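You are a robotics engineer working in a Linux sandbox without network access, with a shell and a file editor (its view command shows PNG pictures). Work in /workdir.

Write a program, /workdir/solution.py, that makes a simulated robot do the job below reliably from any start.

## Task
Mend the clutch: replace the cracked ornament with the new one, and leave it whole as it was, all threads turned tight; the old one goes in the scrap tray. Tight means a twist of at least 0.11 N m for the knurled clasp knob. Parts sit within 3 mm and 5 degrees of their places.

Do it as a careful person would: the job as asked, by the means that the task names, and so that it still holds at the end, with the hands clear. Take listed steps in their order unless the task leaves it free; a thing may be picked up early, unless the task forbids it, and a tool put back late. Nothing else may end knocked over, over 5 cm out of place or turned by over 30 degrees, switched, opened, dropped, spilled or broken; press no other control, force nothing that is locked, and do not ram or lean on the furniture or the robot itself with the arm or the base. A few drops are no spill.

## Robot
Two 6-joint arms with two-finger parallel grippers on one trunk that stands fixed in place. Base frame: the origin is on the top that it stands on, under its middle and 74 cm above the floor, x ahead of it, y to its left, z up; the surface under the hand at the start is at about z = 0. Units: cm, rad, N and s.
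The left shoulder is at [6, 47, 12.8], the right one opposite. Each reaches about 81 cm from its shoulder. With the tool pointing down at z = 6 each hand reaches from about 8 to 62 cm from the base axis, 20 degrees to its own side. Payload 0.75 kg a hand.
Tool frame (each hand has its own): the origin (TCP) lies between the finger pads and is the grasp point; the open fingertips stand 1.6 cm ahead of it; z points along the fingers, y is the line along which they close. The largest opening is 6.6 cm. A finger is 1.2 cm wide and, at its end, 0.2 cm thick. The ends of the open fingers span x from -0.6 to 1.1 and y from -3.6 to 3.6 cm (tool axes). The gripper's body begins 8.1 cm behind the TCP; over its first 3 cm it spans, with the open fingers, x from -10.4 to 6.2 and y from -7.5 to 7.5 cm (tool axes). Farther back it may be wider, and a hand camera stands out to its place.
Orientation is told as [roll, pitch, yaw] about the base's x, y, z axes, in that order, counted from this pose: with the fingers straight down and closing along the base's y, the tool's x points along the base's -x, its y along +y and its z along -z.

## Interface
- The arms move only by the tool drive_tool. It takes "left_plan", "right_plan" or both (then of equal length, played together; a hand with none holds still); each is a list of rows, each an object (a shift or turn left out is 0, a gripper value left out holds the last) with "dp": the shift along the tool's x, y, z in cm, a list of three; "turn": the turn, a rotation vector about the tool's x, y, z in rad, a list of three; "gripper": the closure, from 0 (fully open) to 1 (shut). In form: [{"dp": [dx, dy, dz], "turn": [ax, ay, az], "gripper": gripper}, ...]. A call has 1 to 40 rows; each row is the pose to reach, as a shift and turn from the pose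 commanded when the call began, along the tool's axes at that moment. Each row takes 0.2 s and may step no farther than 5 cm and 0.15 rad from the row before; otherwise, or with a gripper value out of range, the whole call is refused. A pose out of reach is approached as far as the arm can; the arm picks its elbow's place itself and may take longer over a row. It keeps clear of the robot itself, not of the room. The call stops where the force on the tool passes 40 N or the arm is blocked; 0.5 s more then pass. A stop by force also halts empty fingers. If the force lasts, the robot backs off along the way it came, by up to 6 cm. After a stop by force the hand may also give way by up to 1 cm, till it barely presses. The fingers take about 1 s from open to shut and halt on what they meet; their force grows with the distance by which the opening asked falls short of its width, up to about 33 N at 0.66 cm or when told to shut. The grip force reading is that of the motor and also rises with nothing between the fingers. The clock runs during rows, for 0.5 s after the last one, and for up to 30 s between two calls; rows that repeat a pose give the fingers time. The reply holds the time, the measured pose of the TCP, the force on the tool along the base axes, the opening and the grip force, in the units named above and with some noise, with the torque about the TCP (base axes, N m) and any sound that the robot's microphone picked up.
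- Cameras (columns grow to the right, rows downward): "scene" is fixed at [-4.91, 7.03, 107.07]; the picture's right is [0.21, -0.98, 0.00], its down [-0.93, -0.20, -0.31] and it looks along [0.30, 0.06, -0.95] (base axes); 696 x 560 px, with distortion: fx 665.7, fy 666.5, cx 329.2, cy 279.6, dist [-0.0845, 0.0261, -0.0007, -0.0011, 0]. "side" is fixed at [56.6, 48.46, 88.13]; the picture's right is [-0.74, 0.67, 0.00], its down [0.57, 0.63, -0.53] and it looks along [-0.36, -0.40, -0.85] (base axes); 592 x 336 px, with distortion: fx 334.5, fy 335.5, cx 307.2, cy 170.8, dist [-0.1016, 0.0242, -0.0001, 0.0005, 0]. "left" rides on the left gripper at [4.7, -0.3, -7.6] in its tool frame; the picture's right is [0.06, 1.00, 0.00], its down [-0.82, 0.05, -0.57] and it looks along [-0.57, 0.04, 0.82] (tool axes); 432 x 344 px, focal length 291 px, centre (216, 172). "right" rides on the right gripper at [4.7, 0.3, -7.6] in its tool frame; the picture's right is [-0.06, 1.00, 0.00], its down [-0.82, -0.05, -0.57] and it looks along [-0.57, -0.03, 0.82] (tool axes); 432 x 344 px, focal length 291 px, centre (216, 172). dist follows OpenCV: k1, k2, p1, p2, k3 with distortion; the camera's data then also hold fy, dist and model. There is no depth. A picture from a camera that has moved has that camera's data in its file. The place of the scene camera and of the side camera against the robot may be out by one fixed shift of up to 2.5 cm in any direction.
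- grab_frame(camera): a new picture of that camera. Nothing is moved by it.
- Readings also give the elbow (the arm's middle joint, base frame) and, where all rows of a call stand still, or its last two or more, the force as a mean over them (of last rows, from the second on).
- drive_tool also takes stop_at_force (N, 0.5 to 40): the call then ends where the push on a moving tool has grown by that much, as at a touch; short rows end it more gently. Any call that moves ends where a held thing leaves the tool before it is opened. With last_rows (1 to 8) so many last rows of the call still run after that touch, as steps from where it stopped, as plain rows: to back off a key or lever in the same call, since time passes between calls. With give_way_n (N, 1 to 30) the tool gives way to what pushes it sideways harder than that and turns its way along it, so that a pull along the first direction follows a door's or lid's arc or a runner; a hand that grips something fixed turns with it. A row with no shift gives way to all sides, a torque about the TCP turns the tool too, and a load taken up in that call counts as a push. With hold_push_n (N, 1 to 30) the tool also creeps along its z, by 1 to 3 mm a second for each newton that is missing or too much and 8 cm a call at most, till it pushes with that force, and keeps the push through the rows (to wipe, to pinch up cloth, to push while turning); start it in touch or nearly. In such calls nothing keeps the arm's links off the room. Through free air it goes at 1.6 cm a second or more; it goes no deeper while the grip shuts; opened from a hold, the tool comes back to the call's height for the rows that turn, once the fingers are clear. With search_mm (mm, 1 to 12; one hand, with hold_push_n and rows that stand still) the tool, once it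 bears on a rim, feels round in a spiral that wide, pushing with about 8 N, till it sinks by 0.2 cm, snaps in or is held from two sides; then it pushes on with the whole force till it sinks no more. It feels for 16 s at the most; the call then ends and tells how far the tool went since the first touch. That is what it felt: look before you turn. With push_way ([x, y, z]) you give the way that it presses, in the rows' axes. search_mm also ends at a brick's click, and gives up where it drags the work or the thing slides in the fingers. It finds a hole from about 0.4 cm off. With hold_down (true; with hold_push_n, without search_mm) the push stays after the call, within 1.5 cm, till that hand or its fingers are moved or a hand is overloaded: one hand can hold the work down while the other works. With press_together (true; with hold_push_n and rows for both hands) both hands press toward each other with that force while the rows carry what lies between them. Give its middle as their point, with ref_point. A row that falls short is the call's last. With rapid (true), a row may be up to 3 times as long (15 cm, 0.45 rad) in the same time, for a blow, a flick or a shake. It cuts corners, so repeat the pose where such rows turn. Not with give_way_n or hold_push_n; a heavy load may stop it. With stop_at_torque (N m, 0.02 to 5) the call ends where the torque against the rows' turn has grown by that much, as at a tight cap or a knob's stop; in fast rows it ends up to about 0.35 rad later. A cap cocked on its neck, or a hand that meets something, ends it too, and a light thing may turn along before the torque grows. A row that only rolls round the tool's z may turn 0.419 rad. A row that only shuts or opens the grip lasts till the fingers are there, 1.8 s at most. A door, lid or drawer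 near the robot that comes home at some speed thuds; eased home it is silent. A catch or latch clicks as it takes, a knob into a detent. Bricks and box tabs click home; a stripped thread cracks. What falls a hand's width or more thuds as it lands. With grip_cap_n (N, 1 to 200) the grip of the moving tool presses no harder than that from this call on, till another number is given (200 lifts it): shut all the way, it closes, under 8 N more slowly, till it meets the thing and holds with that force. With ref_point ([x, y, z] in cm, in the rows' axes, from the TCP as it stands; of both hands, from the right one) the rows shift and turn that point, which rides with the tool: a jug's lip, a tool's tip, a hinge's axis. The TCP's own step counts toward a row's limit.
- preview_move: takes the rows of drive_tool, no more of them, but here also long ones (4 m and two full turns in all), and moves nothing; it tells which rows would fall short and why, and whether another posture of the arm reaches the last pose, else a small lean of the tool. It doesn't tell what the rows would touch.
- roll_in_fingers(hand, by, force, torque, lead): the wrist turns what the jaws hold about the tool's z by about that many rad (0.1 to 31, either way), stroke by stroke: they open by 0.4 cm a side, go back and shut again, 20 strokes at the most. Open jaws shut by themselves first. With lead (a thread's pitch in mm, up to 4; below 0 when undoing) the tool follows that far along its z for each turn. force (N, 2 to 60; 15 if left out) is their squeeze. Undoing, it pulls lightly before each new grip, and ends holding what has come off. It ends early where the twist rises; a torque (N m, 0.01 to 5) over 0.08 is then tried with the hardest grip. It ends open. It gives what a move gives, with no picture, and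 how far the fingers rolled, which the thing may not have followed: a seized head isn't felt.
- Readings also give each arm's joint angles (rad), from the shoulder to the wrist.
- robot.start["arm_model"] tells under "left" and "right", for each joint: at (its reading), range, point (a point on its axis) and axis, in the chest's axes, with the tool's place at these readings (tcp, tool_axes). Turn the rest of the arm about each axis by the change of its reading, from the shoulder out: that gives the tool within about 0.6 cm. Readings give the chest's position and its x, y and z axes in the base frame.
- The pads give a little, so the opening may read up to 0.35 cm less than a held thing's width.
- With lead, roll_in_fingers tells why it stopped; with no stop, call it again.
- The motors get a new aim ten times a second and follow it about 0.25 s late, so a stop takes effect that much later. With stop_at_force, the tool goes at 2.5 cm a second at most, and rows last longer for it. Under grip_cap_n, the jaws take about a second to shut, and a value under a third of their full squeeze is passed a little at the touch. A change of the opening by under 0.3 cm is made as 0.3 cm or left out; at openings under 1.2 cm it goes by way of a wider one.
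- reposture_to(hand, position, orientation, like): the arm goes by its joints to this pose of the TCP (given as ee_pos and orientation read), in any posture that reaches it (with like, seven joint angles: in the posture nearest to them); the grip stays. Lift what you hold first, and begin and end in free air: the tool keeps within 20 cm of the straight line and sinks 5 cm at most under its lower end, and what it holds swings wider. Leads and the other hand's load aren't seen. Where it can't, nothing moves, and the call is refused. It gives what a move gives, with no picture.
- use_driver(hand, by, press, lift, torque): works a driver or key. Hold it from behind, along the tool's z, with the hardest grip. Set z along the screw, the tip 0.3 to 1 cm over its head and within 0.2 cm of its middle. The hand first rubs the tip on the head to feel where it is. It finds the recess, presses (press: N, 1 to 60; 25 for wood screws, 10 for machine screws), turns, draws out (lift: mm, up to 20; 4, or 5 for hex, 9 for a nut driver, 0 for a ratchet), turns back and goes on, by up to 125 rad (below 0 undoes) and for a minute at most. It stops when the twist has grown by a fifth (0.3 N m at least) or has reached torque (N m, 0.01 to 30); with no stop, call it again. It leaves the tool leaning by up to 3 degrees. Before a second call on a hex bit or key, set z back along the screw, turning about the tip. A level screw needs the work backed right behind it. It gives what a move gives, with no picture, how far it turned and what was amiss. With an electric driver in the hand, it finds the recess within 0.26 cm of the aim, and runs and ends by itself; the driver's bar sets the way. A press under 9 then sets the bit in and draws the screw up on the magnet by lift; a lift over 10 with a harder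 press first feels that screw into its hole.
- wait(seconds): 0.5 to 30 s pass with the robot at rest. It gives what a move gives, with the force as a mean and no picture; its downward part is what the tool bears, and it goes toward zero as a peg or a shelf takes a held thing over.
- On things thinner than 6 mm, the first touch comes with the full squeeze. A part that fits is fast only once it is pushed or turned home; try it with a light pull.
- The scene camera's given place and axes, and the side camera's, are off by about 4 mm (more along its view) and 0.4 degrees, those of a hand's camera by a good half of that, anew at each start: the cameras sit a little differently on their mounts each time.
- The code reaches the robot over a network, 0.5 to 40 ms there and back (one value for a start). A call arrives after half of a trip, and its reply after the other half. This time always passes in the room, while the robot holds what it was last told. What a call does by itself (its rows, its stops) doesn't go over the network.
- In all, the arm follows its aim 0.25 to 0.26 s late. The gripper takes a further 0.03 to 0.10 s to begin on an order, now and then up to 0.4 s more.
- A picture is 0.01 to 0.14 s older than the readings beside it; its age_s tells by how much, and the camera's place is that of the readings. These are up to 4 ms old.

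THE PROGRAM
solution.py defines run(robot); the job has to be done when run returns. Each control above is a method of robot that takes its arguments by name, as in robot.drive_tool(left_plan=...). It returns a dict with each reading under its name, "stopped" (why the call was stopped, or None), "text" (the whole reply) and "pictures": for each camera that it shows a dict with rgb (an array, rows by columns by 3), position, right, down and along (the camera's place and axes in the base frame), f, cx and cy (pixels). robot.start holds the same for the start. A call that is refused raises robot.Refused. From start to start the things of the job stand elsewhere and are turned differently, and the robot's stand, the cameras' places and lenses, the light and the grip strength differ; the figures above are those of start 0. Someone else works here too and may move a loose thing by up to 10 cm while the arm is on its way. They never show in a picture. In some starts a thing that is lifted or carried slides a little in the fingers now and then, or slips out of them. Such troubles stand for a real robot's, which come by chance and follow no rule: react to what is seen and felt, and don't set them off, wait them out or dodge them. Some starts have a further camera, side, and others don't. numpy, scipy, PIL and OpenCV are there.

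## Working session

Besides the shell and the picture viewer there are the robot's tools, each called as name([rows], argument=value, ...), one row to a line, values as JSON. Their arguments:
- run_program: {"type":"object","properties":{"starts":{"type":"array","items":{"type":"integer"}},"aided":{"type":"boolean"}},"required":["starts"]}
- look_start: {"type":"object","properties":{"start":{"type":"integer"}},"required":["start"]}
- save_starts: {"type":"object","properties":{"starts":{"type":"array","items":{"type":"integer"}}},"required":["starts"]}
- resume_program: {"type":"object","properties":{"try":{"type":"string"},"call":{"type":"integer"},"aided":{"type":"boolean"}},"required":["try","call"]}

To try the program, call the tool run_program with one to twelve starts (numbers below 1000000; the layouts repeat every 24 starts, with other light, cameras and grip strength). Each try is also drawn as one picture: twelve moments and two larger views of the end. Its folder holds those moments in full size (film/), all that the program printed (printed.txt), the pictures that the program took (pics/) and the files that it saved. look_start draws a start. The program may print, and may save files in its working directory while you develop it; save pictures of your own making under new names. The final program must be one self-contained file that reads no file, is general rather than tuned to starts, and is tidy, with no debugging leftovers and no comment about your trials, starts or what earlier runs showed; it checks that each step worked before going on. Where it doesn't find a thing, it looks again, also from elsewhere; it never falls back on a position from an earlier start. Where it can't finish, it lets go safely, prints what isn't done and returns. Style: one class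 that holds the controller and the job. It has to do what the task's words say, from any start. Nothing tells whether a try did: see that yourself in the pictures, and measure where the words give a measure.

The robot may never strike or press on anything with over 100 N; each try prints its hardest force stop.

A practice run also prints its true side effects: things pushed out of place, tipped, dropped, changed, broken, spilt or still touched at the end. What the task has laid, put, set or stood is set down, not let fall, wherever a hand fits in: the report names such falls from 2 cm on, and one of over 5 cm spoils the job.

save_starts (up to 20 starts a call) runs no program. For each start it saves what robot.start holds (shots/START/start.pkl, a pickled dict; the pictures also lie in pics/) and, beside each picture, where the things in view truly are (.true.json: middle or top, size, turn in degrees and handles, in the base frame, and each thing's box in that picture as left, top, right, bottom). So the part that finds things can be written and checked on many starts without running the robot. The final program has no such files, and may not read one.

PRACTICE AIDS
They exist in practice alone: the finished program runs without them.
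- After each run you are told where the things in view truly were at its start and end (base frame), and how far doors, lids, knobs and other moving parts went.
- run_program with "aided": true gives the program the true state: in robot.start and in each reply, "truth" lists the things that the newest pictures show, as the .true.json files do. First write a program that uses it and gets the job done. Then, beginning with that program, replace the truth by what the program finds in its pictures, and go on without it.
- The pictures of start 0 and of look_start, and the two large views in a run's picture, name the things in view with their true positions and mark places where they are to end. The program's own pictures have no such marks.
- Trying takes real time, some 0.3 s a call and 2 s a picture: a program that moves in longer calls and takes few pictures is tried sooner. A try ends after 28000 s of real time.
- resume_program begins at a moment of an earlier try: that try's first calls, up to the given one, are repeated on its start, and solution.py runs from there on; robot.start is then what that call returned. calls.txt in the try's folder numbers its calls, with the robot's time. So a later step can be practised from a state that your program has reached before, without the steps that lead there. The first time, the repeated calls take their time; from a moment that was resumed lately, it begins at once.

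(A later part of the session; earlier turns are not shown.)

```bash
cd /workdir; sed -n 420,860p src/main.py
```

```text
def fit_edges(picture, image, model, place, prior, widths, start=None, usable=None):
    """Fit the parameters x of `place(x)`, a thing's pose in the camera, to the edges in `image`.

    `model(eye)` lists the edges seen from a point, and `image` rises toward their inside. `prior`
    is the covariance of x about zero; `widths` are the search ranges in pixels, round by round.
    """
    fit = SimpleNamespace(x=np.zeros(len(prior)) if start is None else start)
    for width in widths:
        frame = place(fit.x)
        points, along, inward = model(inv(frame)[:3, 3]).transpose(1, 0, 2)
        pixels, ahead, inside = (project(picture, apply(frame, points + 1e-3 * way)) for way in (0, along, inward))
        normals = (ahead - pixels)[:, ::-1] * (1, -1)
        normals *= (np.sign(((inside - pixels) * normals).sum(1)) / (norm(normals, axis=1) + 1e-12))[:, None]
        offsets = np.arange(-width - 1, width + 1.1, 0.5)
        profiles = sample(image, pixels[:, None] + offsets[:, None] * normals[:, None])
        slopes = profiles[:, 2:] - profiles[:, :-2]
        peaks = slopes[:, 1:-1].argmax(1) + 1
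        before, peak, after = (slopes[np.arange(len(peaks)), peaks + k] for k in (-1, 0, 1))
        finer = 0.25 * (before - after) / np.minimum(before + after - 2 * peak, -1e-9)
        shifts = offsets[peaks + 1] + np.clip(finer, -0.5, 0.5)
        found = pixels + shifts[:, None] * normals
        seen = ((pixels > 3) & (pixels < np.array(image.shape[::-1]) - 4)).all(1)
        if usable is not None:
            seen &= usable(apply(frame, points), found)
        good = seen & (peak > 1) & (abs(shifts) < width)
        fit = refine(lambda x: ((project(picture, apply(place(x), points)) - found) * normals).sum(1)[good],
                     fit.x, prior, width)
    fit.hits = int((abs(fit.miss) < 0.8).sum())
    fit.share = fit.hits / max(seen.sum(), 1)
    return fit


def stones(eye):
    """The middles of those stones of an ornament that face `eye`."""
    radius, height = np.repeat(STONE_RINGS, 12, axis=0).T
    angle = np.arange(len(radius)) * STONE_STEP
    points = np.column_stack([radius * np.cos(angle), radius * np.sin(angle), height])
    normals = points * (1, 1, 2.4) + (0, 0, 0.5)
    return points[((eye - points) * normals).sum(1) > 0.3 * norm(eye - points, axis=1) * norm(normals, axis=1)]


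def specks(image, radius):
    """The pixels, to a fraction, at which the image has a dark speck of about this radius."""
    response = cv2.GaussianBlur(image, (0, 0), 1.8 * radius) - cv2.GaussianBlur(image, (0, 0), 0.6 * radius)
    peaks = (response == maximum_filter(response, 5)) & (response > 0.5)
    pixels = np.argwhere(peaks[1:-1, 1:-1])[:, ::-1] + 1.0
    before, peak, after = (sample(response, pixels[:, None] + step * np.eye(2)) for step in (-1, 0, 1))
    return pixels + 0.5 * (before - after) / np.minimum(before + after - 2 * peak, -1e-9)


def fit_stones(picture, image, place, prior, starts):
    """Like fit_edges, for the stones of an ornament, from the most promising of several starts."""
    found = KDTree(specks(image, max(0.075 * picture['f'] / norm(place(starts[0])[:3, 3]), 0.8)))

    def pair(x):
        frame = place(x)
        points = stones(inv(frame)[:3, 3])
        return points, *found.query(project(picture, apply(frame, points)))

    fits = []
    for start in sorted(starts, key=lambda x: np.minimum(pair(x)[1], 6).mean())[:12]:
        fit = SimpleNamespace(x=start)
        for width in (6, 4, 2.5, 1.5, 1.5):
            points, gaps, nearest = pair(fit.x)
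            points, pixels = points[gaps < width], found.data[nearest[gaps < width]]
            fit = refine(lambda x: (project(picture, apply(place(x), points)) - pixels).ravel(), fit.x, prior, width)
        gaps = pair(fit.x)[1]
        fit.hits, fit.share = np.exp(-0.5 * gaps ** 2 / 0.6 ** 2).sum(), (gaps < 0.8).mean()
        fits.append(fit)
    return max(fits, key=lambda fit: fit.hits)


# ------------------------------------------------------------------------------------- robot

class ClutchMender:
    """The controller of both arms, and the job. A step that fails raises RuntimeError."""

    def __init__(self, robot):
        self.robot = robot
        self.reading = robot.start
        self.arms = [self.make_arm(name) for name in ('left', 'right')]
        self.cameras = [name for name in ('scene', 'side') if name in robot.start['pictures']]
        self.gains = {name: colour_gains(robot.start['pictures'][name], (20, 0)) for name in self.cameras}
        self.skew = np.zeros(3)
        self.clutch = self.tray = self.table = None
        ends = [pose((0, 0, HALF_HEIGHT)), pose((0, 0, 0.9), (np.pi, 0, 0))]
        sides = [pose((0, 0, 1.25), (0, 0, turn * np.pi / 4)) @ pose(turn=(0, 1.48, 0)) for turn in range(8)]
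        ornament = dict(profile=ORNAMENT_PROFILE, width=3.6, bore=0.33, grip=(0.2, 0, 0.95), seat=1.0, rests=ends)
        self.old = SimpleNamespace(name='cracked ornament', colour='teal', **ornament)
        self.new = SimpleNamespace(name='new ornament', colour='turquoise', **ornament)
        self.knob = SimpleNamespace(name='knob', colour='gold', profile=KNOB_PROFILE, width=2.45, bore=0,
                                    grip=(0.1, 0, 0.85), seat=3.0, rests=ends + sides)
        for part in (self.old, self.new, self.knob):
            part.place, part.fell, part.turns = None, False, cycle((0, 0.8, -0.8))
        self.undone = 0.0
        self.hand_points = np.concatenate([
            list(product(*(np.linspace(a, b, int((b - a) / spacing) + 2) for a, b in zip(low, high))))
            for (low, high), spacing in zip(HAND_BOXES, (0.6, 2, 2, 2))])

    def make_arm(self, name):
        start = self.robot.start
        model = start['arm_model'][name]
        joints = [index for index, axis in enumerate(model['axis']) if any(axis)]
        axes, points, zero = (np.array(model[key], float)[joints] for key in ('axis', 'point', 'at'))
        signs = np.where((1, 0, 0, 1, 0, 1), -np.sign(axes[0, 2]), 1)  # the arms are mirror images
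        arm = SimpleNamespace(
            name=name, joints=joints, signs=signs, axes=axes * (signs / norm(axes, axis=1))[:, None],
            points=points, zero=zero * signs, chest=pose(start['chest position']),
            tool=pose(model['tcp'], turn_of(np.transpose(model['tool_axes']))),
            offsets=np.zeros(6), stuck=np.zeros(2), clutch=None, doubt=None, floor=0.0, shunned=[],
            part=None, held=None, gripped=None, on_stud=False)
        arm.command = self.angles(arm)
        arm.mount = inv(arm.chest @ arm.tool) @ camera_pose(start['pictures'][name])
        arm.home = posture(arm, hand_pose((28, 0.96 * points[0][1], 28), 0, 0))
        return arm

    # Readings

    def angles(self, arm):
        return np.array(self.reading[arm.name + '_joint angles'])[arm.joints] * arm.signs

    def tool(self, arm):
        """Where the tool truly is, as far as the calibration tells."""
        return forward(arm, self.angles(arm) + arm.offsets)

    def opening(self, arm):
        return self.reading[arm.name + '_opening']

    def load(self, arm):
        """The upward push on the tool, the arm's own friction included."""
        return self.reading[arm.name + '_contact_force'][2]

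    def twist(self, arm):
        """The torque against tightening, the wrist's own friction included."""
        return -self.tool(arm)[:3, 2] @ self.reading[arm.name + '_moment']

    def grab(self, camera):
        """A fresh picture, rid of the camera's colour cast."""
        picture = self.robot.grab_frame(camera=camera)['pictures'][camera]
        return dict(picture, rgb=picture['rgb'] * self.gains.get(camera, 1))

    def holds(self, arm, part):
        return -1.1 < self.opening(arm) - part.width < 0.5 and self.reading[arm.name + '_grasp_force'] > 3

    def foot(self, arm):
        """The middle of the held part's underside, in the clutch's frame."""
        return apply(inv(arm.clutch) @ self.tool(arm) @ arm.held, (0, 0, -HALF_HEIGHT))

    # Moving

    def drive(self, arm, rows, **options):
        """Play rows; tells whether they ran to their end."""
        try:
            self.reading = self.robot.drive_tool(**{arm.name + '_plan': rows}, **options)
        except self.robot.Refused as refusal:
            raise RuntimeError(f'a move was refused: {refusal}') from refusal
        if self.reading['stopped']:
            arm.command = self.angles(arm)
        elif any('out of reach' in key for key in self.reading):
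            arm.command = self.angles(arm)
            arm.shunned.append(arm.command + arm.offsets)
            raise RuntimeError(f'the {arm.name} arm fell short')
        if arm.part and not self.holds(arm, arm.part):  # it may only have slid a little
            self.reading = dict(self.robot.wait(seconds=1.5), stopped=self.reading['stopped'])
        if arm.part and not self.holds(arm, arm.part):
            part, arm.part = arm.part, None
            part.place, part.fell = (self.tool(arm) @ arm.held)[:3, 3] * (1, 1, 0), True
            raise RuntimeError(f'the {part.name} slipped out of the fingers')
        return not self.reading['stopped']

    def follow(self, arm, command, step=3.0):
        """Take the commanded pose in a straight line to that of these joint angles."""
        path = line(arm, arm.command, command, step)
        for first in range(0, len(path), 20):
            origin = inv(forward(arm, arm.command))
            frames = [origin @ forward(arm, angles) for angles in path[first:first + 20]]
            arm.command = path[first:first + 20][-1]
            rows = [{'dp': frame[:3, 3].tolist(), 'turn': turn_of(frame).tolist()} for frame in frames]
            if not self.drive(arm, rows + rows[-1:] * (len(rows) > 2)):
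                arm.shunned.append(arm.command + arm.offsets)
                raise RuntimeError(f'the {arm.name} arm was stopped: {self.reading["stopped"]}')

    def move(self, arm, goal, step=3.0):
        """Go to true joint angles, allowing for the sag that the arm has now."""
        self.follow(arm, goal - arm.offsets + np.clip(arm.command - self.angles(arm), -0.08, 0.08), step)

    def shift(self, arm, rise, aside=(0, 0)):
        """Move the commanded pose truly up or down, and sideways."""
        angles = self.angles(arm) + arm.offsets
        self.follow(arm, arm.command + inverse(arm, pose((*aside, rise)) @ self.tool(arm), angles) - angles, 1.0)

    def settle(self, arm, target, tolerance=0.18):
        """Go to a nearby pose, and work off what sag and friction leave of the way."""
        goal = inverse(arm, target, self.angles(arm) + arm.offsets)
        stuck = np.zeros(6, bool)
        for _ in range(9):
            miss = inv(target) @ self.tool(arm)
            if norm(miss[:3, 3]) < tolerance and norm(turn_of(miss)[:2]) < tolerance / 15:
                return
            before = self.angles(arm)
            self.move(arm, goal + stuck * np.clip(goal - arm.offsets - before, -0.003, 0.003), 1.5)
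            stuck = abs(self.angles(arm) - before) < 0.001
        if norm((self.tool(arm) - target)[:3, 3]) > 1:
            raise RuntimeError(f'the {arm.name} arm does not get to its place')

    def steer(self, arm, point, target, rise=0.0):
        """Move up or down a little, and a point of the tool toward the z axis of `target`.

        Only the waist and the wrist steer: they have the least friction, and the other joints
        stay ready to go on as they came.
        """
        fine, before = [0, 4], self.angles(arm)
        frame, axes, points = chain(arm, before + arm.offsets)
        slope = np.cross(axes[fine], apply(frame, point) - points[fine]) @ target[:3, :2]
        error = -solve(slope.T, apply(inv(target) @ frame, point)[:2])
        change = inverse(arm, raised(frame, rise), before + arm.offsets) - before - arm.offsets
        change[fine] += 0.8 * error + arm.stuck * np.clip(error / 2, -0.002, 0.002)
        self.follow(arm, arm.command + change)
        arm.stuck = abs(self.angles(arm) - before)[fine] < 0.001

    def centre(self, arm, point, target, tolerance):
        """Bring a point of the tool onto the z axis of `target`."""
        for count in range(12):
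            if norm(apply(inv(target) @ self.tool(arm), point)[:2]) < tolerance * (1 + count / 10):
                break
            self.steer(arm, point, target)

    def slide(self, arm, point, target, height, tolerance=0.12, step=0.3):
        """Run a point of the tool along the z axis of `target` up or down to a height above it.

        Ends early, pressing lightly, where it meets something; tells whether it got to the height.
        """
        def level():
            return apply(inv(target) @ self.tool(arm), point)[2]

        way = np.sign(height - level())
        pressed, firm = 0.0, 11.0
        while way * (height - level()) > 0.06:
            before = level()
            stride = min(step, max(way * (height - before), 0.12))
            if way < 0 and self.load(arm) > firm - 3:
                self.shift(arm, -stride)
            else:
                self.steer(arm, point, target, way * stride)
            gone = way * (level() - before)
            pressed += stride - gone
            if pressed > 1.6 or way < 0 and self.load(arm) > firm:
                self.shift(arm, -way * min(pressed, 2 * step) / 2)
                return False
            if gone > 0.5 * stride:
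                pressed, firm = 0.0, np.clip(self.load(arm) + 5, 7.5, firm)
                self.centre(arm, point, target, tolerance)
        return True

    def roll(self, arm, angle, step=0.4, **options):
        """Roll the last joint to an angle, a lower one to tighten. Tells whether it got there."""
        turn = arm.command[5] - angle
        count = int(abs(turn) / step) + 1
        arm.command = np.r_[arm.command[:5], angle]
        return self.drive(arm, [{'turn': [0, 0, turn * row / count]} for row in range(1, count + 1)], **options)

    def open_to(self, arm, width):
        arm.part = None
        self.drive(arm, [{'gripper': max(0.0, 1 - width / FULL_OPENING)}])

    def grasp(self, arm, part, frame):
        """Shut the fingers on a part that has this pose."""
        arm.held = arm.gripped = inv(self.tool(arm)) @ frame
        self.drive(arm, [{'gripper': 1.0}])
        if not self.holds(arm, part):
            raise RuntimeError(f'the fingers did not get hold of the {part.name}')
        arm.part, arm.on_stud, part.fell = part, norm((frame - arm.clutch)[:2, 3]) < 2, False

    # Planning

    def clearance(self, arm, angles):
        """The least distance of the hand and the forearm from the robot and from what stands on the table.

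        Postures in which the arm was once stopped count as tight.
        """
        frame, _, joints = chain(arm, angles)
        hand = apply(frame, self.hand_points)
        points = np.vstack([hand, np.linspace(joints[2], joints[4], 12)])
        gaps = [norm(points[:, :2], axis=1) - np.where(points[:, 2] < 9, 5.5, 2.5),
                np.maximum(norm(points[:, :2] - joints[0, :2], axis=1) - 10.5, points[:, 2] - 19),
                SIDE_ROOM + 3.5 - abs(points[:, 1])]
        things = [(part.place, part.width) for part in (self.knob, self.old, self.new)
                  if part.place is not None and part is not arm.part]
        if self.table:
            feet = points * (1 - 0.5 * points[:, 2:] / norm(points, axis=1, keepdims=True))  # it leans away
            gaps.append(np.maximum(self.look_up(self.table.from_paper, feet), points[:, 2] - 27))
        clutch = self.clutch if arm.clutch is None else arm.clutch
        if clutch is not None:
            things.append((apply(clutch, (0, 0, 1.2)), 4.4))
            gaps += [box_distance(points, raised(clutch, -6), (8.5, 2.4, 5.5)) + 0.5,
                     box_distance(points, raised(clutch, -10), (*HOLDER_HALF, 2))]
        if self.tray is not None:
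            walls = abs(box_distance(points, self.tray, (*TRAY_HALF, 50))) - 0.3
            gaps.append(np.maximum(walls, points[:, 2] - arm.floor - TRAY_RIM + 0.5))
        for place, width in things:
            if norm(apply(inv(frame), place)[:2]) > 2.2:
                gaps.append(norm(points - place, axis=1) - width / 2 + 0.6)
        gap = (np.min(gaps, axis=0) - np.where(np.arange(len(points)) < len(hand), 0, 3.5)).min()
        return min([gap] + [0.3 + 3 * abs(angles - shunned).max() for shunned in arm.shunned])

    def look_up(self, layer, points):
        return sample(layer, (points[:, :2] - self.table.points[0, 0, :2]) / self.table.cell)

    def ease(self, arm, frame, rise):
        """How roomy and easy a tool pose is, and the way down to it from `rise` above."""
        high = posture(arm, raised(frame, rise))
        low = posture(arm, frame) if rise and high is not None else high
        gap = -np.inf if low is None else self.clearance(arm, low)
        return min(gap, 2.0) + 2 * min(high[2] - 0.75, 0) if gap > 0.2 else -np.inf

    def choose_yaw(self, arm, point, lean, held, rise=0.0, wish=lambda yaw: 0):
        """The merit and yaw of the best way to have `held` at `point` and `rise` above it."""
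        ahead = bearing(arm, point)
        return max((self.ease(arm, hand_pose(point, yaw, lean, held), rise) - 0.15 * abs(yaw - ahead)
                    - abs(lean) + wish(yaw), yaw) for yaw in ahead + np.arange(-2.4, 2.5, 0.3))

    def broadside(self, yaw):
        """A wish for the camera to face the clutch's long side, where it sees the most."""
        return -abs(self.clutch[:2, 0] @ (np.cos(yaw), np.sin(yaw)))

    def plan(self, part, places, arms, leans=LEANS):
        """The arm, the lean of its tool and a yaw for each place that suit the part best, or None."""
        best, highest = None, -np.inf
        for arm, lean in product(arms, leans):
            merits, yaws = zip(*(self.choose_yaw(arm, place, lean, part.grip, 4.5,
                                                 lambda yaw: self.broadside(yaw) * (place[2] > PLATE_HEIGHT))
                                 for place in places))
            merit = min(merits) + 0.1 * sum(merits)
            if merit > highest:
                best, highest = SimpleNamespace(arm=arm, lean=lean, yaws=yaws), merit
        return best

    def grip_pose(self, arm, part, point, lean, held=None):
        """A good tool pose for having a part at a point."""
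        plan = self.plan(part, [point], [arm], [lean])
        if not plan:
            raise RuntimeError(f'the {arm.name} hand has no room for the {part.name} there')
        return hand_pose(point, plan.yaws[0], lean, part.grip if held is None else held)

    def righting_grip(self, arm, part):
        """A tool pose for taking an overturned part, and the lean that then brings it nearest to standing."""
        heading, tilt = np.arctan2(part.rest[1, 2], part.rest[0, 2]), np.arccos(part.rest[2, 2])
        ways = [(heading, tilt), (heading + np.pi, -tilt), (heading + np.pi / 2, 0), (heading - np.pi / 2, 0)]
        if tilt > 2.3:
            ways = [(yaw, np.pi) for yaw in np.arange(0, 2 * np.pi, np.pi / 8)]
        choices = []
        for (yaw, turn), lean in product(ways, np.linspace(LOWEST_LEANS[0], 0.55, 8)):
            frame = hand_pose(apply(part.rest, WAIST), yaw, lean, (0.35, 0, 1.0))
            release = np.clip(lean + turn, *LOWEST_LEANS)
            merit = self.ease(arm, frame, 4.5) + 4 * min(abs(release - lean), abs(turn) - 0.2) - 0.5 * abs(lean)
            choices.append((merit, frame, release))
        merit, frame, release = max(choices, key=lambda choice: choice[0])
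        if merit == -np.inf:
            raise RuntimeError(f'the {arm.name} hand has no room to set the {part.name} upright')
        return frame, release

    def nearest(self, point):
        return min(self.arms, key=lambda arm: norm((point - arm.points[0])[:2]))

    def aloft(self, arm, angles):
        """The posture from which the hand passes over everything: above this one, or leant or shifted outward."""
        frame = forward(arm, angles)
        frame = raised(frame, max(arm.floor + TRAVEL_HEIGHT - frame[2, 3], 0))
        heading = bearing(arm, frame[:3, 3])
        outward = np.array([np.cos(heading), np.sin(heading), 0])
        lean = Rotation.align_vectors([outward - (0, 0, 1)], [frame[:3, 2]])[0].as_rotvec() @ frame[:3, :3]
        for share in np.linspace(0, 1, 9):
            for target in (frame @ pose(turn=share * lean), pose(12 * share * outward) @ frame):
                high = inverse(arm, target, angles)
                if slack(arm, np.r_[high[:5], 0]) > 0.12 and abs(forward(arm, high) - target).max() < 0.01:
                    return np.r_[high[:5], np.clip(high[5], -2.9, 2.9)]
        raise RuntimeError(f'the {arm.name} arm cannot rise here')

    def travel(self, arm, target):
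        """Go up, over and down to a pose, by way of open ground where the straight line is tight."""
        goal, here = posture(arm, target), self.angles(arm) + arm.offsets
        if goal is None:
            raise RuntimeError(f'the {arm.name} arm does not reach that far')
        up, over = self.aloft(arm, here), self.aloft(arm, goal)
        routes = [[goal]] * bool(norm((target - self.tool(arm))[:2, 3]) < 4) + [[up, over, goal]]
        for x, share in product((22, 32), (0.5, 0.8)):
            point = (forward(arm, up) * (1 - share) + forward(arm, over) * share)[:3, 3]
            between = posture(arm, hand_pose((x, *point[1:]), bearing(arm, point), 0.3))
            routes += [[up, between, over, goal]] if between is not None else []

        def room(route):
            path = [angles for leg in zip([here] + route, route) for angles in line(arm, *leg, 2)]
            return round(min(min(1.5, self.clearance(arm, angles), 20 * slack(arm, angles)) for angles in path), 1)

        for angles in max(routes, key=room):
            if abs(angles - here).max() > 0.01:
                self.move(arm, angles)
                here = angles

    def park(self, *arms):
        for arm in arms:
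            if abs(self.angles(arm) + arm.offsets - arm.home).max() > 0.15:
                self.travel(arm, forward(arm, arm.home))

    def use(self, arm):
        """Clear the way for an arm, and calibrate it when it is first needed."""
        self.park(*(other for other in self.arms if other is not arm))
        if arm.clutch is None and self.clutch is not None:
            self.calibrate(arm)

    def face(self, arm, point, distance, turn=0.0, steep=False):
        """Point the hand's camera at a point, from about `turn` off the arm's own direction."""
        held = apply(arm.mount, (0, -distance * (0.3 if steep else 0.08), distance))

        def wish(yaw):
            return -0.6 * abs(yaw - bearing(arm, point) - turn) - 3 * lean * steep

        choices = []
        for lean in (-0.2, 0, 0.2, 0.4, 0.6)[not steep:]:
            choices.append((*self.choose_yaw(arm, point, lean, held, wish=wish), lean))
        merit, yaw, lean = max(choices)
        if merit == -np.inf:
            raise RuntimeError(f'the {arm.name} hand cannot look there')
        self.travel(arm, hand_pose(point, yaw, lean, held))

    # Seeing from afar

    def fixed_view(self, camera, height):
        """A fresh map of the work area at a height, from a fixed camera."""
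        picture = self.grab(camera)
        return overhead(picture, pose(self.skew) @ camera_pose(picture), (25, 0, height), 48, 0.15)

    def hand_view(self, arm, point, height):
        """A fresh map round a point at a height, from a hand's camera."""
        return overhead(self.grab(arm.name), self.tool(arm) @ arm.mount, (*point[:2], arm.floor + height), 26, 0.15)

    def views(self, height, near):
        """One map after another: from the fixed cameras, then from the hands, near a point first."""
        self.park(*self.arms)
        for camera in self.cameras:
            yield self.fixed_view(camera, height)
```

```bash
cd /workdir; sed -n 860,1200p src/main.py
```

```text
            yield self.fixed_view(camera, height)
        lookouts = np.array(list(product((8, 22, 38), (-27, -9, 9, 27), [height])))
        for point in sorted(lookouts, key=lambda point: norm((point - near)[:2])):
            arm = next((arm for arm in self.arms if arm.part), self.nearest(point))
            self.use(arm)
            try:
                self.face(arm, point, 30)
            except RuntimeError:
                continue
            yield self.hand_view(arm, point, height)

    def search(self, name, height, near, detect):
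        """What `detect` first makes out on one map after another."""
        for view in self.views(height, (20, 0, 0) if near is None else near):
            found = detect(view)
            if found is not None:
                return found
        raise RuntimeError(f'the {name} is not to be seen')

    def find(self, part):
        """Look for a part on the table, or on the clutch if it has fallen, and note its place."""
        def detect(view):
            points = patches(view, part)
            on_stud = hidden(points, view.eye, raised(self.clutch, -1)[:3, 3], (4, 4, 6))
            on_holder = box_distance(points, self.clutch, (*HOLDER_HALF, 50)) < -0.3
            points = points[~on_stud & ~on_holder & (norm(points, axis=1) < 65)]
            return min(points, key=lambda point: 0 if part.place is None else norm(point - part.place), default=None)

        if part.fell:
            self.park(*self.arms)
            view = self.fixed_view('scene', PLATE_HEIGHT + TOP + HALF_HEIGHT)
            for point in patches(view, part, grounds=('pink', 'wood')):
                x, y, _ = abs(apply(inv(self.clutch), point))
                if PLATE_X + 0.5 < x < HALF_LENGTH and y < HALF_WIDTH:
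                    part.place = point
                    return
        part.place = self.search(part.name, HALF_HEIGHT, part.place, detect)

    def find_tray(self):
        self.tray = self.search('tray', TRAY_RIM, None if self.tray is None else self.tray[:3, 3], tray_on)

    def map_table(self):
        """Map the bare table and the things of paper that stand on it."""
        self.park(*self.arms)
        table = self.fixed_view('scene', 0)
        paper = cv2.morphologyEx(coloured(table, 'paper'), cv2.MORPH_OPEN, disc(table, 1.0))
        bare = cv2.morphologyEx(coloured(table, 'wood'), cv2.MORPH_CLOSE, disc(table, 0.3))
        table.from_paper = cv2.distanceTransform(1 - paper, cv2.DIST_L2, 3) * table.cell
        table.room = cv2.distanceTransform(bare, cv2.DIST_L2, 3) * table.cell
        self.table = table

    def free_spot(self, arm, part, lean):
        """A roomy place on the bare table, near the clutch, for a part to wait."""
        points = self.table.points[::14, ::14].reshape(-1, 3) + (0, 0, arm.floor + HALF_HEIGHT)
        room = self.look_up(self.table.room, points)
        for other in (self.knob, self.old, self.new):
            if other is not part and other.place is not None:
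                room = np.minimum(room, norm((points - other.place)[:, :2], axis=1) - 2)
        room = np.minimum(room, box_distance(points, self.tray, (*TRAY_HALF, 50)))
        reach = norm((points - self.nearest(self.clutch[:3, 3]).points[0])[:, :2], axis=1)
        merits = (np.minimum(room, 7) - 0.15 * norm((points - self.clutch[:3, 3])[:, :2], axis=1)
                  - 0.3 * np.maximum(abs(reach - 36) - 10, 0))
        for point in points[np.argsort(-merits)[:200]]:
            if self.choose_yaw(arm, point, lean, part.grip, 4.5)[0] > 1.4 - abs(lean):
                return point
        raise RuntimeError('there is no free place on the table')

    # Seeing from close by

    def calibrate(self, arm):
        """Find the camera's place on the hand, the joints' offsets and the clutch's place."""
        self.open_to(arm, FULL_OPENING)
        picture = self.grab(arm.name)
        fingers = fit_edges(picture, -channels(picture).max(0) / 8, finger_edges,
                            lambda x: inv(nudged(arm.mount, x)), spread((0.15, 0.15, 0.3), 0.004), (16, 8, 4, 2, 2))
        mount_doubt = spread((0.15, 0.15, 0.3), 0.004)
        if fingers.share > 0.6:
            arm.mount, mount_doubt = nudged(arm.mount, fingers.x), fingers.covariance + spread(0.03, 0.001)
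        prior = block_diag(spread(0.012, 0.05), mount_doubt, spread((3, 3, 0.5), (0.003, 0.003, 0.2)))
        good = 0
        for turn, distance in ((0, 24), (1.0, 19), (-1.0, 19), (0.5, 27), (-0.5, 22), (1.5, 22)):
            self.face(arm, self.clutch[:3, 3], distance, turn)
            good += self.watch_clutch(arm) if good else self.first_sight(arm, prior)
            if good == 3:
                arm.floor = arm.clutch[2, 3] - PLATE_HEIGHT
                return
        arm.clutch = None
        raise RuntimeError(f'the {arm.name} camera does not make out the clutch')

    def fit_clutch(self, arm, picture, clutch, prior, widths, start=None):
        """Fit changes of the joint offsets, the camera's place and the clutch's pose to a picture."""
        _, green, blue = channels(picture)
        outlines = [project(picture, apply(inv(arm.mount), finger(side, self.opening(arm)))) for side in (-1, 1)]
        fingers = cv2.dilate(cv2.fillPoly(0 * blue, np.int32(outlines), 1), np.ones((7, 7)))
        angles = self.angles(arm) + arm.offsets

        def usable(points, pixels):
            clear = sample(fingers, pixels) == 0
            if arm.part:
                middle = apply(inv(arm.mount), arm.held[:3, 3])
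                clear &= ~hidden(points, np.zeros(3), middle, arm.part.width / 2 + 0.3)
            return clear

        def place(x):
            return inv(forward(arm, angles + x[:6]) @ nudged(arm.mount, x[6:12])) @ nudged(clutch, x[12:])

        return fit_edges(picture, (blue - green) / 8, clutch_edges, place, prior, widths, start, usable)

    def adopt(self, arm, clutch, fit):
        """Take over a fit of the clutch if it is a good one, and tell whether it was."""
        if fit.share < 0.6 or fit.hits < 35:
            return False
        arm.offsets = arm.offsets + fit.x[:6]
        arm.mount = nudged(arm.mount, fit.x[6:12])
        arm.clutch = self.clutch = nudged(clutch, fit.x[12:])
        arm.doubt = fit.covariance
        return True

    def first_sight(self, arm, prior):
        """Make out the clutch with an arm whose wrist may still be off by several degrees."""
        self.gains.pop(arm.name, None)
        self.gains[arm.name] = colour_gains(self.grab(arm.name), self.clutch[:3, 3])
        picture, tries = self.grab(arm.name), []
        yaw = np.arctan2(self.clutch[1, 0], self.clutch[0, 0])
        for roll, pitch, flip in product((0, -0.06, 0.06), (0, -0.06, 0.06), (0, np.pi)):
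            offsets, clutch = np.array([0, 0, 0, roll, pitch, 0]), pose(self.clutch[:3, 3], (0, 0, yaw + flip))
            camera = forward(arm, self.angles(arm) + arm.offsets + offsets) @ arm.mount
            view = overhead(picture, camera, apply(clutch, (0, 0, TOP)), 18, 0.15)
            change = inv(clutch) @ clutch_on(view, yaw + flip + np.linspace(-0.2, 0.2, 11), -np.inf)
            start = np.r_[offsets, np.zeros(6), change[:3, 3], turn_of(change)]
            tries.append((clutch, self.fit_clutch(arm, picture, clutch, prior, (8, 5, 3, 2, 2), start)))
        return self.adopt(arm, *max(tries, key=lambda entry: entry[1].hits * entry[1].share))

    def watch_clutch(self, arm, picture=None, touched=False):
        """Bring the clutch's pose up to date; it has some play in its holder."""
        picture = picture or self.grab(arm.name)
        play = spread(0.25, 0.015) if touched else spread(0.04, 0.002)
        prior = arm.doubt + block_diag(np.zeros((12, 12)), play)
        fits = [self.fit_clutch(arm, picture, arm.clutch, prior, widths)
                for widths in ((4, 3, 2, 2), (12, 8, 5, 3, 2, 2), (24, 16, 8, 5, 3, 2, 2))]
        return self.adopt(arm, arm.clutch, max(fits, key=lambda fit: fit.hits))

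    def fit_part(self, arm, picture, part, guess, prior):
        """Fit a part's pose in the tool frame, from a guess at it; gives its frame, a score and if it is good."""
        red, green, blue = channels(picture)
        image = 40 * (red - blue) / (red + blue + 30) if part is self.knob else ((green + blue) / 2 - red) / 6

        def usable(points, _pixels):
            return abs(apply(arm.mount, points)[:, 1]) < (self.opening(arm) / 2 - 0.05 if arm.part else np.inf)

        def place(x):
            return inv(arm.mount) @ nudged(guess, x)

        fits = [fit_edges(picture, image, lambda eye: part_edges(part, eye), place, prior, widths, usable=usable)
                for widths in ((5, 3, 2, 2), (16, 10, 6, 4, 2, 2), (30, 20, 10, 6, 4, 2, 2))]
        fit = max(fits, key=lambda fit: fit.hits)
        found = SimpleNamespace(frame=nudged(guess, fit.x), score=fit.hits + len(fit.miss), share=fit.share,
                                good=fit.share > 0.45 and fit.hits > 25)
        eye = inv(place(fit.x))[:3, 3]
        if part is self.knob and -0.94 < eye[2] / norm(eye) < -0.5:
            found.score += 70 if hole_contrast(picture, place(fit.x)) > 1.5 else -70
        if part is self.new:
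            starts = [np.r_[fit.x[:3] + depth * eye / 10,
                            turn_of(pose(turn=tilt * guess[1, :3]) @ pose(turn=(0, 0, spin * STONE_STEP)))]
                      for depth in (-0.3, 0, 0.3) for spin in np.arange(-0.5, 0.5, 1 / 16)
                      for tilt in (np.arange(-0.6, 0.65, 0.1) if arm.part else [0])]
            fit = fit_stones(picture, image, place, prior + spread(0, (0, 0, 1)), starts)
            found.score += 4 * fit.hits
            if fit.share > 0.55 and fit.hits > 10:
                found.frame, found.good = nudged(guess, fit.x), True
            elif arm.part:
                found.good = False
        return found

    def watch_held(self, arm, picture):
        """Measure anew how the part sits in the fingers; the ornaments swivel between them."""
        if arm.part is self.new:
            found = self.fit_part(arm, picture, arm.part, arm.held, spread(0.3, 0.2))
        else:
            found = self.fit_part(arm, picture, arm.part, arm.gripped, spread(0.2, 0.01))
        if found.good:
            arm.held = found.frame
        return found.good

    def watch_both(self, arm, touched=False):
        """Measure the held part and the clutch in one picture; tells whether both were made out."""
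        picture = self.grab(arm.name)
        return self.watch_held(arm, picture) & self.watch_clutch(arm, picture, touched)

    def fit_resting(self, arm, picture, part, guess):
        """Fit the pose of a part that lies on the table; if it stands, it stands straight."""
        rock = 0.002 if guess[2, 2] > 0.9 else 0.06
        axes = np.kron(np.eye(2), guess[:3, :3])
        prior = axes.T @ spread((0.4, 0.4, 0.25), (rock, rock, 0.3)) @ axes
        found = self.fit_part(arm, picture, part, inv(self.tool(arm)) @ guess, prior)
        found.frame = self.tool(arm) @ found.frame
        return found

    def spot(self, arm, part):
        """Note where and which way up a part lies; tells whether it was seen.

        The first look takes in the surroundings; the second is from above, where the outlines differ most.
        """
        scores = 20.0 * (np.arange(len(part.rests)) == 0)
        turn = next(part.turns)
        for distance, steep in ((20, False), (14, True)):
            on_clutch = part.place[2] > PLATE_HEIGHT / 2
            ground = arm.floor + (PLATE_HEIGHT + TOP if on_clutch else TRAY_FLOOR * self.in_tray(part.place))
            expected = np.r_[part.place[:2], ground + HALF_HEIGHT]
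            self.face(arm, expected, distance, turn, steep)
            picture = self.grab(arm.name)
            view = overhead(picture, self.tool(arm) @ arm.mount, expected, 14, 0.08)
            point = min(patches(view, part, expected), key=lambda point: norm(point - expected), default=None)
            if point is None:
                return False
            fits = [self.fit_resting(arm, picture, part, pose((*point[:2], ground)) @ rest) for rest in part.rests]
            scores += [fit.score for fit in fits]
            found = fits[scores.argmax()]
            part.rest, part.place = found.frame, found.frame[:3, 3]
        return found.good

    def stays(self, arm, part):
        """Measure a spotted part's place anew; tells whether it still lies there."""
        found = self.fit_resting(arm, self.grab(arm.name), part, part.rest)
        if found.share < 0.25 or norm((found.frame - part.rest)[:2, 3]) > 0.8:
            return False
        part.rest, part.place = found.frame, found.frame[:3, 3]
        return True

    def height_on_stud(self, arm, part):
        """How high above its seat a part sits on the stud, or None if it is not seen there."""
        for turn in (0, 0.8):
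            self.face(arm, self.seat(arm, part)[:3, 3], 15, turn)
            picture = self.grab(arm.name)
            if self.watch_clutch(arm, picture, True):
                guess = inv(self.tool(arm)) @ self.seat(arm, part, 0.2)
                found = self.fit_part(arm, picture, part, guess, spread((0.05, 0.05, 0.3), 0.01))
                miss = (inv(guess) @ found.frame)[:3, 3]
                if found.good and norm(miss[:2]) < 0.5:
                    return miss[2] + 0.2
        return None

    # Handling

    def seat(self, arm, part, height=0.0):
        """The pose of a part on the stud, `height` above its seat."""
        return arm.clutch @ pose((0, 0, part.seat + height))

    def reach_table(self, arm, part, target):
        """Put the open fingers round a spotted part; tells whether it is still there."""
        expected = part.place
        self.travel(arm, raised(target, 3))
        self.settle(arm, raised(target, 3), 0.3)
        if not self.stays(arm, part):
            return False
        self.settle(arm, pose(part.place - expected) @ raised(target, 1))
        self.slide(arm, apply(inv(target), expected), pose(part.place), 0, 0.12, 0.4)
        return self.stays(arm, part)

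    def pick_up(self, arm, part, lean):
        """Take a part off the table and lift it a little; tells whether the hand now has it.

        A part that has moved is only looked up, and an overturned one only turned toward standing.
        """
        self.use(arm)
        self.open_to(arm, FULL_OPENING)
        expected = part.place
        if not self.spot(arm, part):
            raise RuntimeError(f'the {part.name} is not where it was')
        if norm((part.place - expected)[:2]) > 3 or not self.plan(part, [part.place], [arm], [lean]):
            return False
        standing = part is self.old or part.rest[2, 2] > 0.9
        if standing:
            target = self.grip_pose(arm, part, part.place, lean)
        else:
            target, release = self.righting_grip(arm, part)
        if not self.reach_table(arm, part, target):
            self.shift(arm, 3)
            return False
        self.grasp(arm, part, pose(part.place) if standing else part.rest)
        self.shift(arm, 3)
        if not standing:
            self.set_aside(arm, release)
        elif part is not self.old and not self.watch_held(arm, self.grab(arm.name)):
            raise RuntimeError(f'the {part.name} does not sit well in the fingers')
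        return standing

    def hover(self, arm, point, lean):
        """Bring the held part to just above a point."""
        target = raised(self.grip_pose(arm, arm.part, point, lean, arm.held[:3, 3]), 3.5)
        self.travel(arm, target)
        self.settle(arm, target, 0.4)

    def put_down(self, arm, point):
        """Lower the held part till it rests at the point below it, let go and rise."""
        part = arm.part
        self.slide(arm, arm.held[:3, 3], pose(point), -1.5, 0.4, 0.4)
        frame = self.tool(arm) @ arm.held
        if frame[2, 2] < 0.5:
            self.shift(arm, 0, -1.5 * frame[:2, 2])  # on its rim: roll it on toward its foot
        part.place = frame[:3, 3]
        self.open_to(arm, part.width + 1.6)
        self.shift(arm, 5)

    def set_aside(self, arm, lean=None):
        """Put the held part on a free place of the table, standing unless another lean is asked for."""
        if lean is None:
            lean = np.clip(np.arctan2(-arm.gripped[0, 2], -arm.gripped[2, 2]), *LOWEST_LEANS)
        point = self.free_spot(arm, arm.part, lean)
        self.hover(arm, point, lean)
        self.put_down(arm, point)

    def fetch(self, part, goal, arms, leans=LEANS):
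        """Pick a part off the table in a way that suits a goal, if need be by way of a free place."""
        for _ in range(12):
            plan = self.plan(part, [part.place, goal], arms, leans)
            first = plan or self.plan(part, [part.place], self.arms)
            if not first:
                break
            if self.pick_up(first.arm, part, first.lean):
                if plan:
                    return plan
                self.set_aside(first.arm)
        raise RuntimeError(f'no arm can take the {part.name} there')

    def reach_stud(self, arm, part, lean, height=0.0):
        """Put the open fingers round a part that sits on the stud."""
        self.open_to(arm, FULL_OPENING)
        origin = self.seat(arm, part, height)
        target = self.grip_pose(arm, part, origin[:3, 3], lean)
        self.travel(arm, raised(target, 3))
        if not self.watch_clutch(arm, touched=True):
            raise RuntimeError('the clutch is not made out from close by')
        self.settle(arm, pose((self.seat(arm, part, height) - origin)[:3, 3]) @ raised(target, 1.2))
        self.watch_clutch(arm)
        if not self.slide(arm, part.grip, self.seat(arm, part, height), 0):
            raise RuntimeError(f'the fingers do not get round the {part.name}')

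    def lift_off(self, arm):
        """Draw the held part off the stud; tells whether it came, without the clutch."""
        middle, resting = arm.held[:3, 3], arm.clutch
```

```bash
cd /workdir; sed -n 1200,1500p src/main.py; cat src/mk.sh; cat src/e6.py
```

```text
        middle, resting = arm.held[:3, 3], arm.clutch
        start = self.foot(arm)[2] + HALF_HEIGHT
        for rise in (0.6, STUD_LENGTH + HALF_HEIGHT + 0.9 - start):
            risen = self.slide(arm, middle, resting, start + rise, 0.15)
            picture = self.grab(arm.name)
            self.watch_held(arm, picture)
            doubtful = not self.watch_clutch(arm, picture, True) and arm.part is self.knob
            if not risen or doubtful or (arm.clutch - resting)[2, 3] > 0.5 * rise:
                self.slide(arm, middle, resting, start - 0.1, 0.2)
                self.watch_clutch(arm, touched=True)
                return False
        arm.on_stud = False
        return True

    def offer(self, arm, yaw, lean):
        """Lower the held part onto the stud till it rests there."""
        part = arm.part

        def target(rise):
            middle = self.seat(arm, part, STUD_LENGTH + HALF_HEIGHT - part.seat + rise)[:3, 3]
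            frame = hand_pose(middle, yaw, lean, arm.held[:3, 3])
            held = inv(arm.clutch) @ frame @ arm.held
            askew = np.cross(held[:3, 2], (0, 0, 1))
            if part is self.new:
                askew[2] = -np.angle(complex(*held[:2, 0]) ** 12) / 12
            return pose(middle, arm.clutch[:3, :3] @ askew) @ pose(-middle) @ frame

        def look(touched=False):
            if not self.watch_both(arm, touched):
                raise RuntimeError(f'the {part.name} and the stud are not made out')
            if (inv(arm.gripped) @ arm.held)[2, 2] < np.cos(0.3):
                raise RuntimeError(f'the {part.name} has swivelled in the fingers')
            return apply(arm.held, (0, 0, -HALF_HEIGHT))

        self.travel(arm, target(3))
        for _ in range(4):
            look(True)
            self.settle(arm, target(1.8))
            self.slide(arm, look(), arm.clutch, STUD_LENGTH + 0.35)
            foot = look()
            self.centre(arm, foot, arm.clutch, 0.06)
            self.slide(arm, foot, arm.clutch, STUD_LENGTH - 0.5, 0.1, 0.18)
            foot = look(True)
            arm.on_stud = self.caught(arm)
            if arm.on_stud:
                return
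            self.slide(arm, foot, arm.clutch, STUD_LENGTH + 1, 1.0, 0.4)
        raise RuntimeError(f'the {part.name} does not go onto the stud')

    def caught(self, arm):
        """Whether the stud has entered the part that was lowered onto it.

        The knob's distance from the camera is uncertain, but the height at which it rests is not.
        """
        foot = self.foot(arm)
        if arm.part is self.new:
            return foot[2] < STUD_LENGTH - 0.25 and norm(foot[:2]) < 0.3
        ray = (inv(arm.clutch) @ self.tool(arm) @ (arm.held - arm.mount))[:3, 3]
        astray = norm((foot + ray * (self.knob.seat + THREAD_LENGTH - HALF_HEIGHT - foot[2]) / ray[2])[:2])
        if 0.18 < astray < 0.4:
            arm.gripped = pose((arm.held - arm.mount)[:3, 3] * (STUD_LENGTH - foot[2]) / ray[2]) @ arm.held
        return astray <= 0.18

    # Turning the knob

    def regrip(self, arm, angle, offset=0.1):
        """Open, roll the wrist to an angle and grip the knob again, `offset` off the tool's axis."""
        grip = (offset, 0, self.knob.grip[2])
        seat = self.seat(arm, self.knob, np.clip(self.undone / THREAD_ANGLE, 0, 1) * THREAD_LENGTH)
        self.open_to(arm, self.knob.width + 1.6)
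        self.roll(arm, angle)
        if abs(apply(inv(seat) @ self.tool(arm), grip)[2]) > 0.25:
            self.slide(arm, grip, seat, 0, 0.2)
        self.centre(arm, grip, seat, 0.11)
        self.grasp(arm, self.knob, seat)

    def stroke(self, arm, angle, step=0.4, **options):
        """Turn the gripped knob by rolling the wrist to an angle; tells whether it got there."""
        before = self.angles(arm)[5]
        free = self.roll(arm, angle, step, **options)
        self.undone += self.angles(arm)[5] - before
        return free

    def start_thread(self, arm, yaw):
        """Set the held knob on the stud and turn it in, till a light pull shows that it has taken."""
        for _ in range(3):
            self.offer(arm, yaw, 0)
            self.undone = THREAD_ANGLE
            self.shift(arm, -0.15)
            self.stroke(arm, max(arm.command[5] - np.pi, -WRIST_ROLL), 0.15, stop_at_torque=0.1)
            if not self.lift_off(arm):
                return
        raise RuntimeError('the thread does not take the knob')

    def tighten(self, arm):
        """Turn the knob on by small steps; returns the twist that it took, less the wrist's own."""
        self.open_to(arm, self.knob.width + 1.6)
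        self.roll(arm, 1.0)
        drag = np.mean([self.roll(arm, 0.95 - 0.05 * count) * self.twist(arm) for count in range(6)])
        self.regrip(arm, arm.command[5], 0.3)
        twists = [0.0]
        for _ in range(16):
            self.stroke(arm, arm.command[5] - 0.05)
            twists.append(self.twist(arm) - drag)
            borne = np.convolve(twists, (0.5, 0.5)).max()
            if borne > AMPLY_TIGHT or twists[-1] < borne - 0.1:
                break
        return borne

    def screw_home(self, arm):
        """Turn the knob in till it bears well over the twist that counts as tight."""
        wanted = AMPLY_TIGHT
        while self.undone > -0.4 * THREAD_ANGLE:
            self.regrip(arm, WRIST_ROLL)
            step = 0.4 if self.undone > 2 * WRIST_ROLL + 3 else 0.14
            if not self.stroke(arm, -WRIST_ROLL, step, stop_at_torque=0.1):
                wanted = max(wanted - 0.015, TIGHT)
                if self.tighten(arm) > wanted:
                    return
        self.undone = THREAD_ANGLE
        raise RuntimeError('the knob does not turn tight')

    # The job

    def survey(self, again):
        if again:
            self.cameras.reverse()
        self.map_table()
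        seen = self.clutch = self.search('clutch', PLATE_HEIGHT + TOP, None, clutch_on)
        arm = self.nearest(self.clutch[:3, 3])
        self.find_tray()
        self.use(arm)
        self.skew = np.clip((arm.clutch - seen)[:3, 3] * (1, 1, 0), -3, 3)
        self.tray = pose(self.skew) @ self.tray
        self.table.points += self.skew

    def take_knob_off(self, again):
        knob, arm = self.knob, self.nearest(self.clutch[:3, 3])
        self.use(arm)
        if again and self.undone > THREAD_ANGLE and self.height_on_stud(arm, knob) is None:
            self.find(knob)
            return
        self.reach_stud(arm, knob, 0, min(self.undone / THREAD_ANGLE, 1) * THREAD_LENGTH)
        if self.undone < 0.5:
            self.regrip(arm, arm.command[5] - 0.3, 0.3)
            self.stroke(arm, arm.command[5] + 0.6, 0.1)
        else:
            self.regrip(arm, arm.command[5])
        while self.undone < THREAD_ANGLE + 1.5 or not self.lift_off(arm):
            if self.undone > 2 * THREAD_ANGLE:
                self.undone = THREAD_ANGLE
                raise RuntimeError('the knob does not come off')
            self.regrip(arm, -WRIST_ROLL)
            self.stroke(arm, WRIST_ROLL)
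        self.set_aside(arm)

    def scrap_old_ornament(self, again):
        old, arm = self.old, self.nearest(self.clutch[:3, 3])
        self.use(arm)
        if again and old.place is not None and self.height_on_stud(arm, old) is None:
            self.find_tray()
            self.find(old)
            if self.in_tray(old.place):
                if not old.fell:
                    return
                old.fell = False  # one try at setting it down properly
            plan = self.fetch(old, self.tray[:3, 3] + (0, 0, HALF_HEIGHT), self.arms)
        else:
            plan = self.take_old_ornament_off()
        arm = plan.arm
        for margin in (1.2, 1.6, 2.0, 2.4):
            point = np.r_[self.tray[:2, 3], arm.floor + TRAY_FLOOR + HALF_HEIGHT]
            self.hover(arm, point, plan.lean)
            if self.over_tray(arm, margin):
                break
            self.find_tray()
        else:
            raise RuntimeError('the tray does not keep still')
        self.put_down(arm, point)
        self.face(arm, point, 22)
        if not any(self.in_tray(point) for point in patches(self.hand_view(arm, point, TRAY_FLOOR + HALF_HEIGHT), old)):
            raise RuntimeError('the cracked ornament is not seen in the tray')

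    def in_tray(self, points, margin=0.5):
        return box_distance(points, self.tray, (*TRAY_HALF, 50)) < -margin

    def over_tray(self, arm, margin):
        """Whether the hand's camera sees the tray within a margin of where it should be."""
        view = self.hand_view(arm, self.tray[:3, 3], TRAY_RIM)
        inside = self.in_tray(view.points, margin)
        outside = self.in_tray(view.points, -margin - 2) & ~self.in_tray(view.points, -margin)
        red, wood = coloured(view, 'red'), coloured(view, 'wood')
        amiss = (wood & inside | red & outside) & (view.tints[..., 2] > -0.7)
        return red[inside].mean() > 0.1 and not cv2.erode(amiss, disc(view, 0.3)).any()

    def take_old_ornament_off(self):
        """Get the cracked ornament into a hand that can take it to the tray; returns the plan."""
        old = self.old
        start, goal = apply(self.clutch, (0, 0, old.seat)), self.tray[:3, 3] + (0, 0, HALF_HEIGHT)
        plan = self.plan(old, [start, goal], self.arms)
        first = plan or self.plan(old, [start], self.arms)
        if not first:
            raise RuntimeError('no arm can take the cracked ornament')
        self.use(first.arm)
        self.reach_stud(first.arm, old, first.lean)
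        self.grasp(first.arm, old, self.seat(first.arm, old))
        if not self.lift_off(first.arm):
            raise RuntimeError('the cracked ornament sticks on the stud')
        if plan:
            return plan
        self.set_aside(first.arm)
        return self.fetch(old, goal, self.arms)

    def fit_new_ornament(self, again):
        new, arm = self.new, self.nearest(self.clutch[:3, 3])
        if again and new.place is not None:
            self.use(arm)
            if self.height_on_stud(arm, new) is not None:
                return
        self.find(new)
        plan = self.fetch(new, apply(self.clutch, (0, 0, new.seat)), self.arms)
        arm = plan.arm
        self.offer(arm, plan.yaws[1], plan.lean)
        self.slide(arm, apply(arm.held, (0, 0, -HALF_HEIGHT)), arm.clutch, -0.5, 0.15)
        self.open_to(arm, new.width + 1.6)
        self.shift(arm, 4)
        height = self.height_on_stud(arm, new)
        if height is None or height > 0.4:
            raise RuntimeError('the new ornament is not seen on its seat')

    def put_knob_on(self, again):
        knob, arm = self.knob, self.nearest(self.clutch[:3, 3])
        self.use(arm)
        height = self.height_on_stud(arm, knob) if again else None
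        if height is None:
            if again or knob.place is None:
                self.find(knob)
            plan = self.fetch(knob, apply(self.clutch, (0, 0, knob.seat)), [arm], [0])
            self.start_thread(arm, plan.yaws[1])
        else:
            self.undone = np.clip(self.undone, 0, THREAD_ANGLE)
            self.reach_stud(arm, knob, 0, height)
        self.screw_home(arm)
        self.open_to(arm, FULL_OPENING)
        self.shift(arm, 4)
        height = self.height_on_stud(arm, knob)
        if self.undone > 2 * np.pi and (height is None or height > 0.25):
            self.take_knob_off(False)
            raise RuntimeError('the knob jammed on its thread')

    def let_go(self):
        """Get both hands empty and clear of the work without dropping anything."""
        for arm in self.arms:
            try:
                if arm.part and not arm.on_stud:
                    self.set_aside(arm)
            except RuntimeError as trouble:
                print(f'{trouble}.')
            try:
                if arm.part:
                    self.put_down(arm, (self.tool(arm) @ arm.held)[:3, 3] * (1, 1, 0))
                self.open_to(arm, FULL_OPENING)
                self.park(arm)
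            except RuntimeError as trouble:
                print(f'{trouble}.')

    def mend(self):
        steps = [('find the clutch and the tray', self.survey),
                 ('take the knob off', self.take_knob_off),
                 ('put the cracked ornament in the tray', self.scrap_old_ornament),
                 ('fit the new ornament', self.fit_new_ornament),
                 ('screw the knob on tight', self.put_knob_on)]
        failures = 0
        while steps and failures < 10:
            try:
                steps[0][1](failures > 0)
                steps, failures = steps[1:], 0
            except RuntimeError as trouble:
                print(f'Could not {steps[0][0]}: {trouble}.')
                failures += 1
                self.let_go()
                if failures % 3 == 0:
                    for arm in self.arms:
                        arm.clutch = None
        self.let_go()
        print('Not done: ' + '; '.join(name for name, _ in steps) + '.' if steps else 'The clutch is mended.')


def run(robot):
    ClutchMender(robot).mend()
#!/bin/bash
# usage: mk.sh [experiment file]
cd /workdir/src; cat main.py debug.py $1 > ../solution.py; python3 -m py_compile ../solution.py && echo built


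# practice only: let each carried part fall once, somewhere on its way
import random
def experiment(job):
    rng = random.Random(int(abs(job.robot.start['pictures']['scene']['position'][0]) * 1000))
    drive = job.drive; state = dict(done=set(), gone=0.0, key=None, at=0)
    def spoiled(arm, rows, **options):
        if arm.part and not arm.on_stud and 'dp' in rows[0]:
            key = (arm.part.name, arm.part is job.knob and job.new.place is not None)
            if key != state['key']: state.update(key=key, gone=0.0, at=rng.uniform(3, 22) if key in (('knob', False), ('cracked ornament', False)) else rng.uniform(12, 32))
            if key not in state['done']:
                last = np.zeros(3)
                for i, row in enumerate(rows):
                    state['gone'] += norm(np.array(row['dp']) - last); last = np.array(row['dp'])
                    if state['gone'] > state['at']:
                        state['done'].add(key); rows = [dict(r) for r in rows[:i + 2]]
                        rows[i]['gripper'] = max(0.0, 1 - (arm.part.width + 1.2) / FULL_OPENING); rows += rows[-1:] * 2
                        part = arm.part; n = len(job.robot.log) - job.robot.__dict__.get('extra', 0)
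                        try: return drive(arm, rows, **options)
                        finally:
                            arm.command = job.angles(arm)
                            print('   DROP', n, key[0], (job.tool(arm) - job.clutch)[:3, 3].round())
        return drive(arm, rows, **options)
    ClutchMender.drive = lambda self, *a, **k: spoiled(*a, **k)
    job.mend()
```

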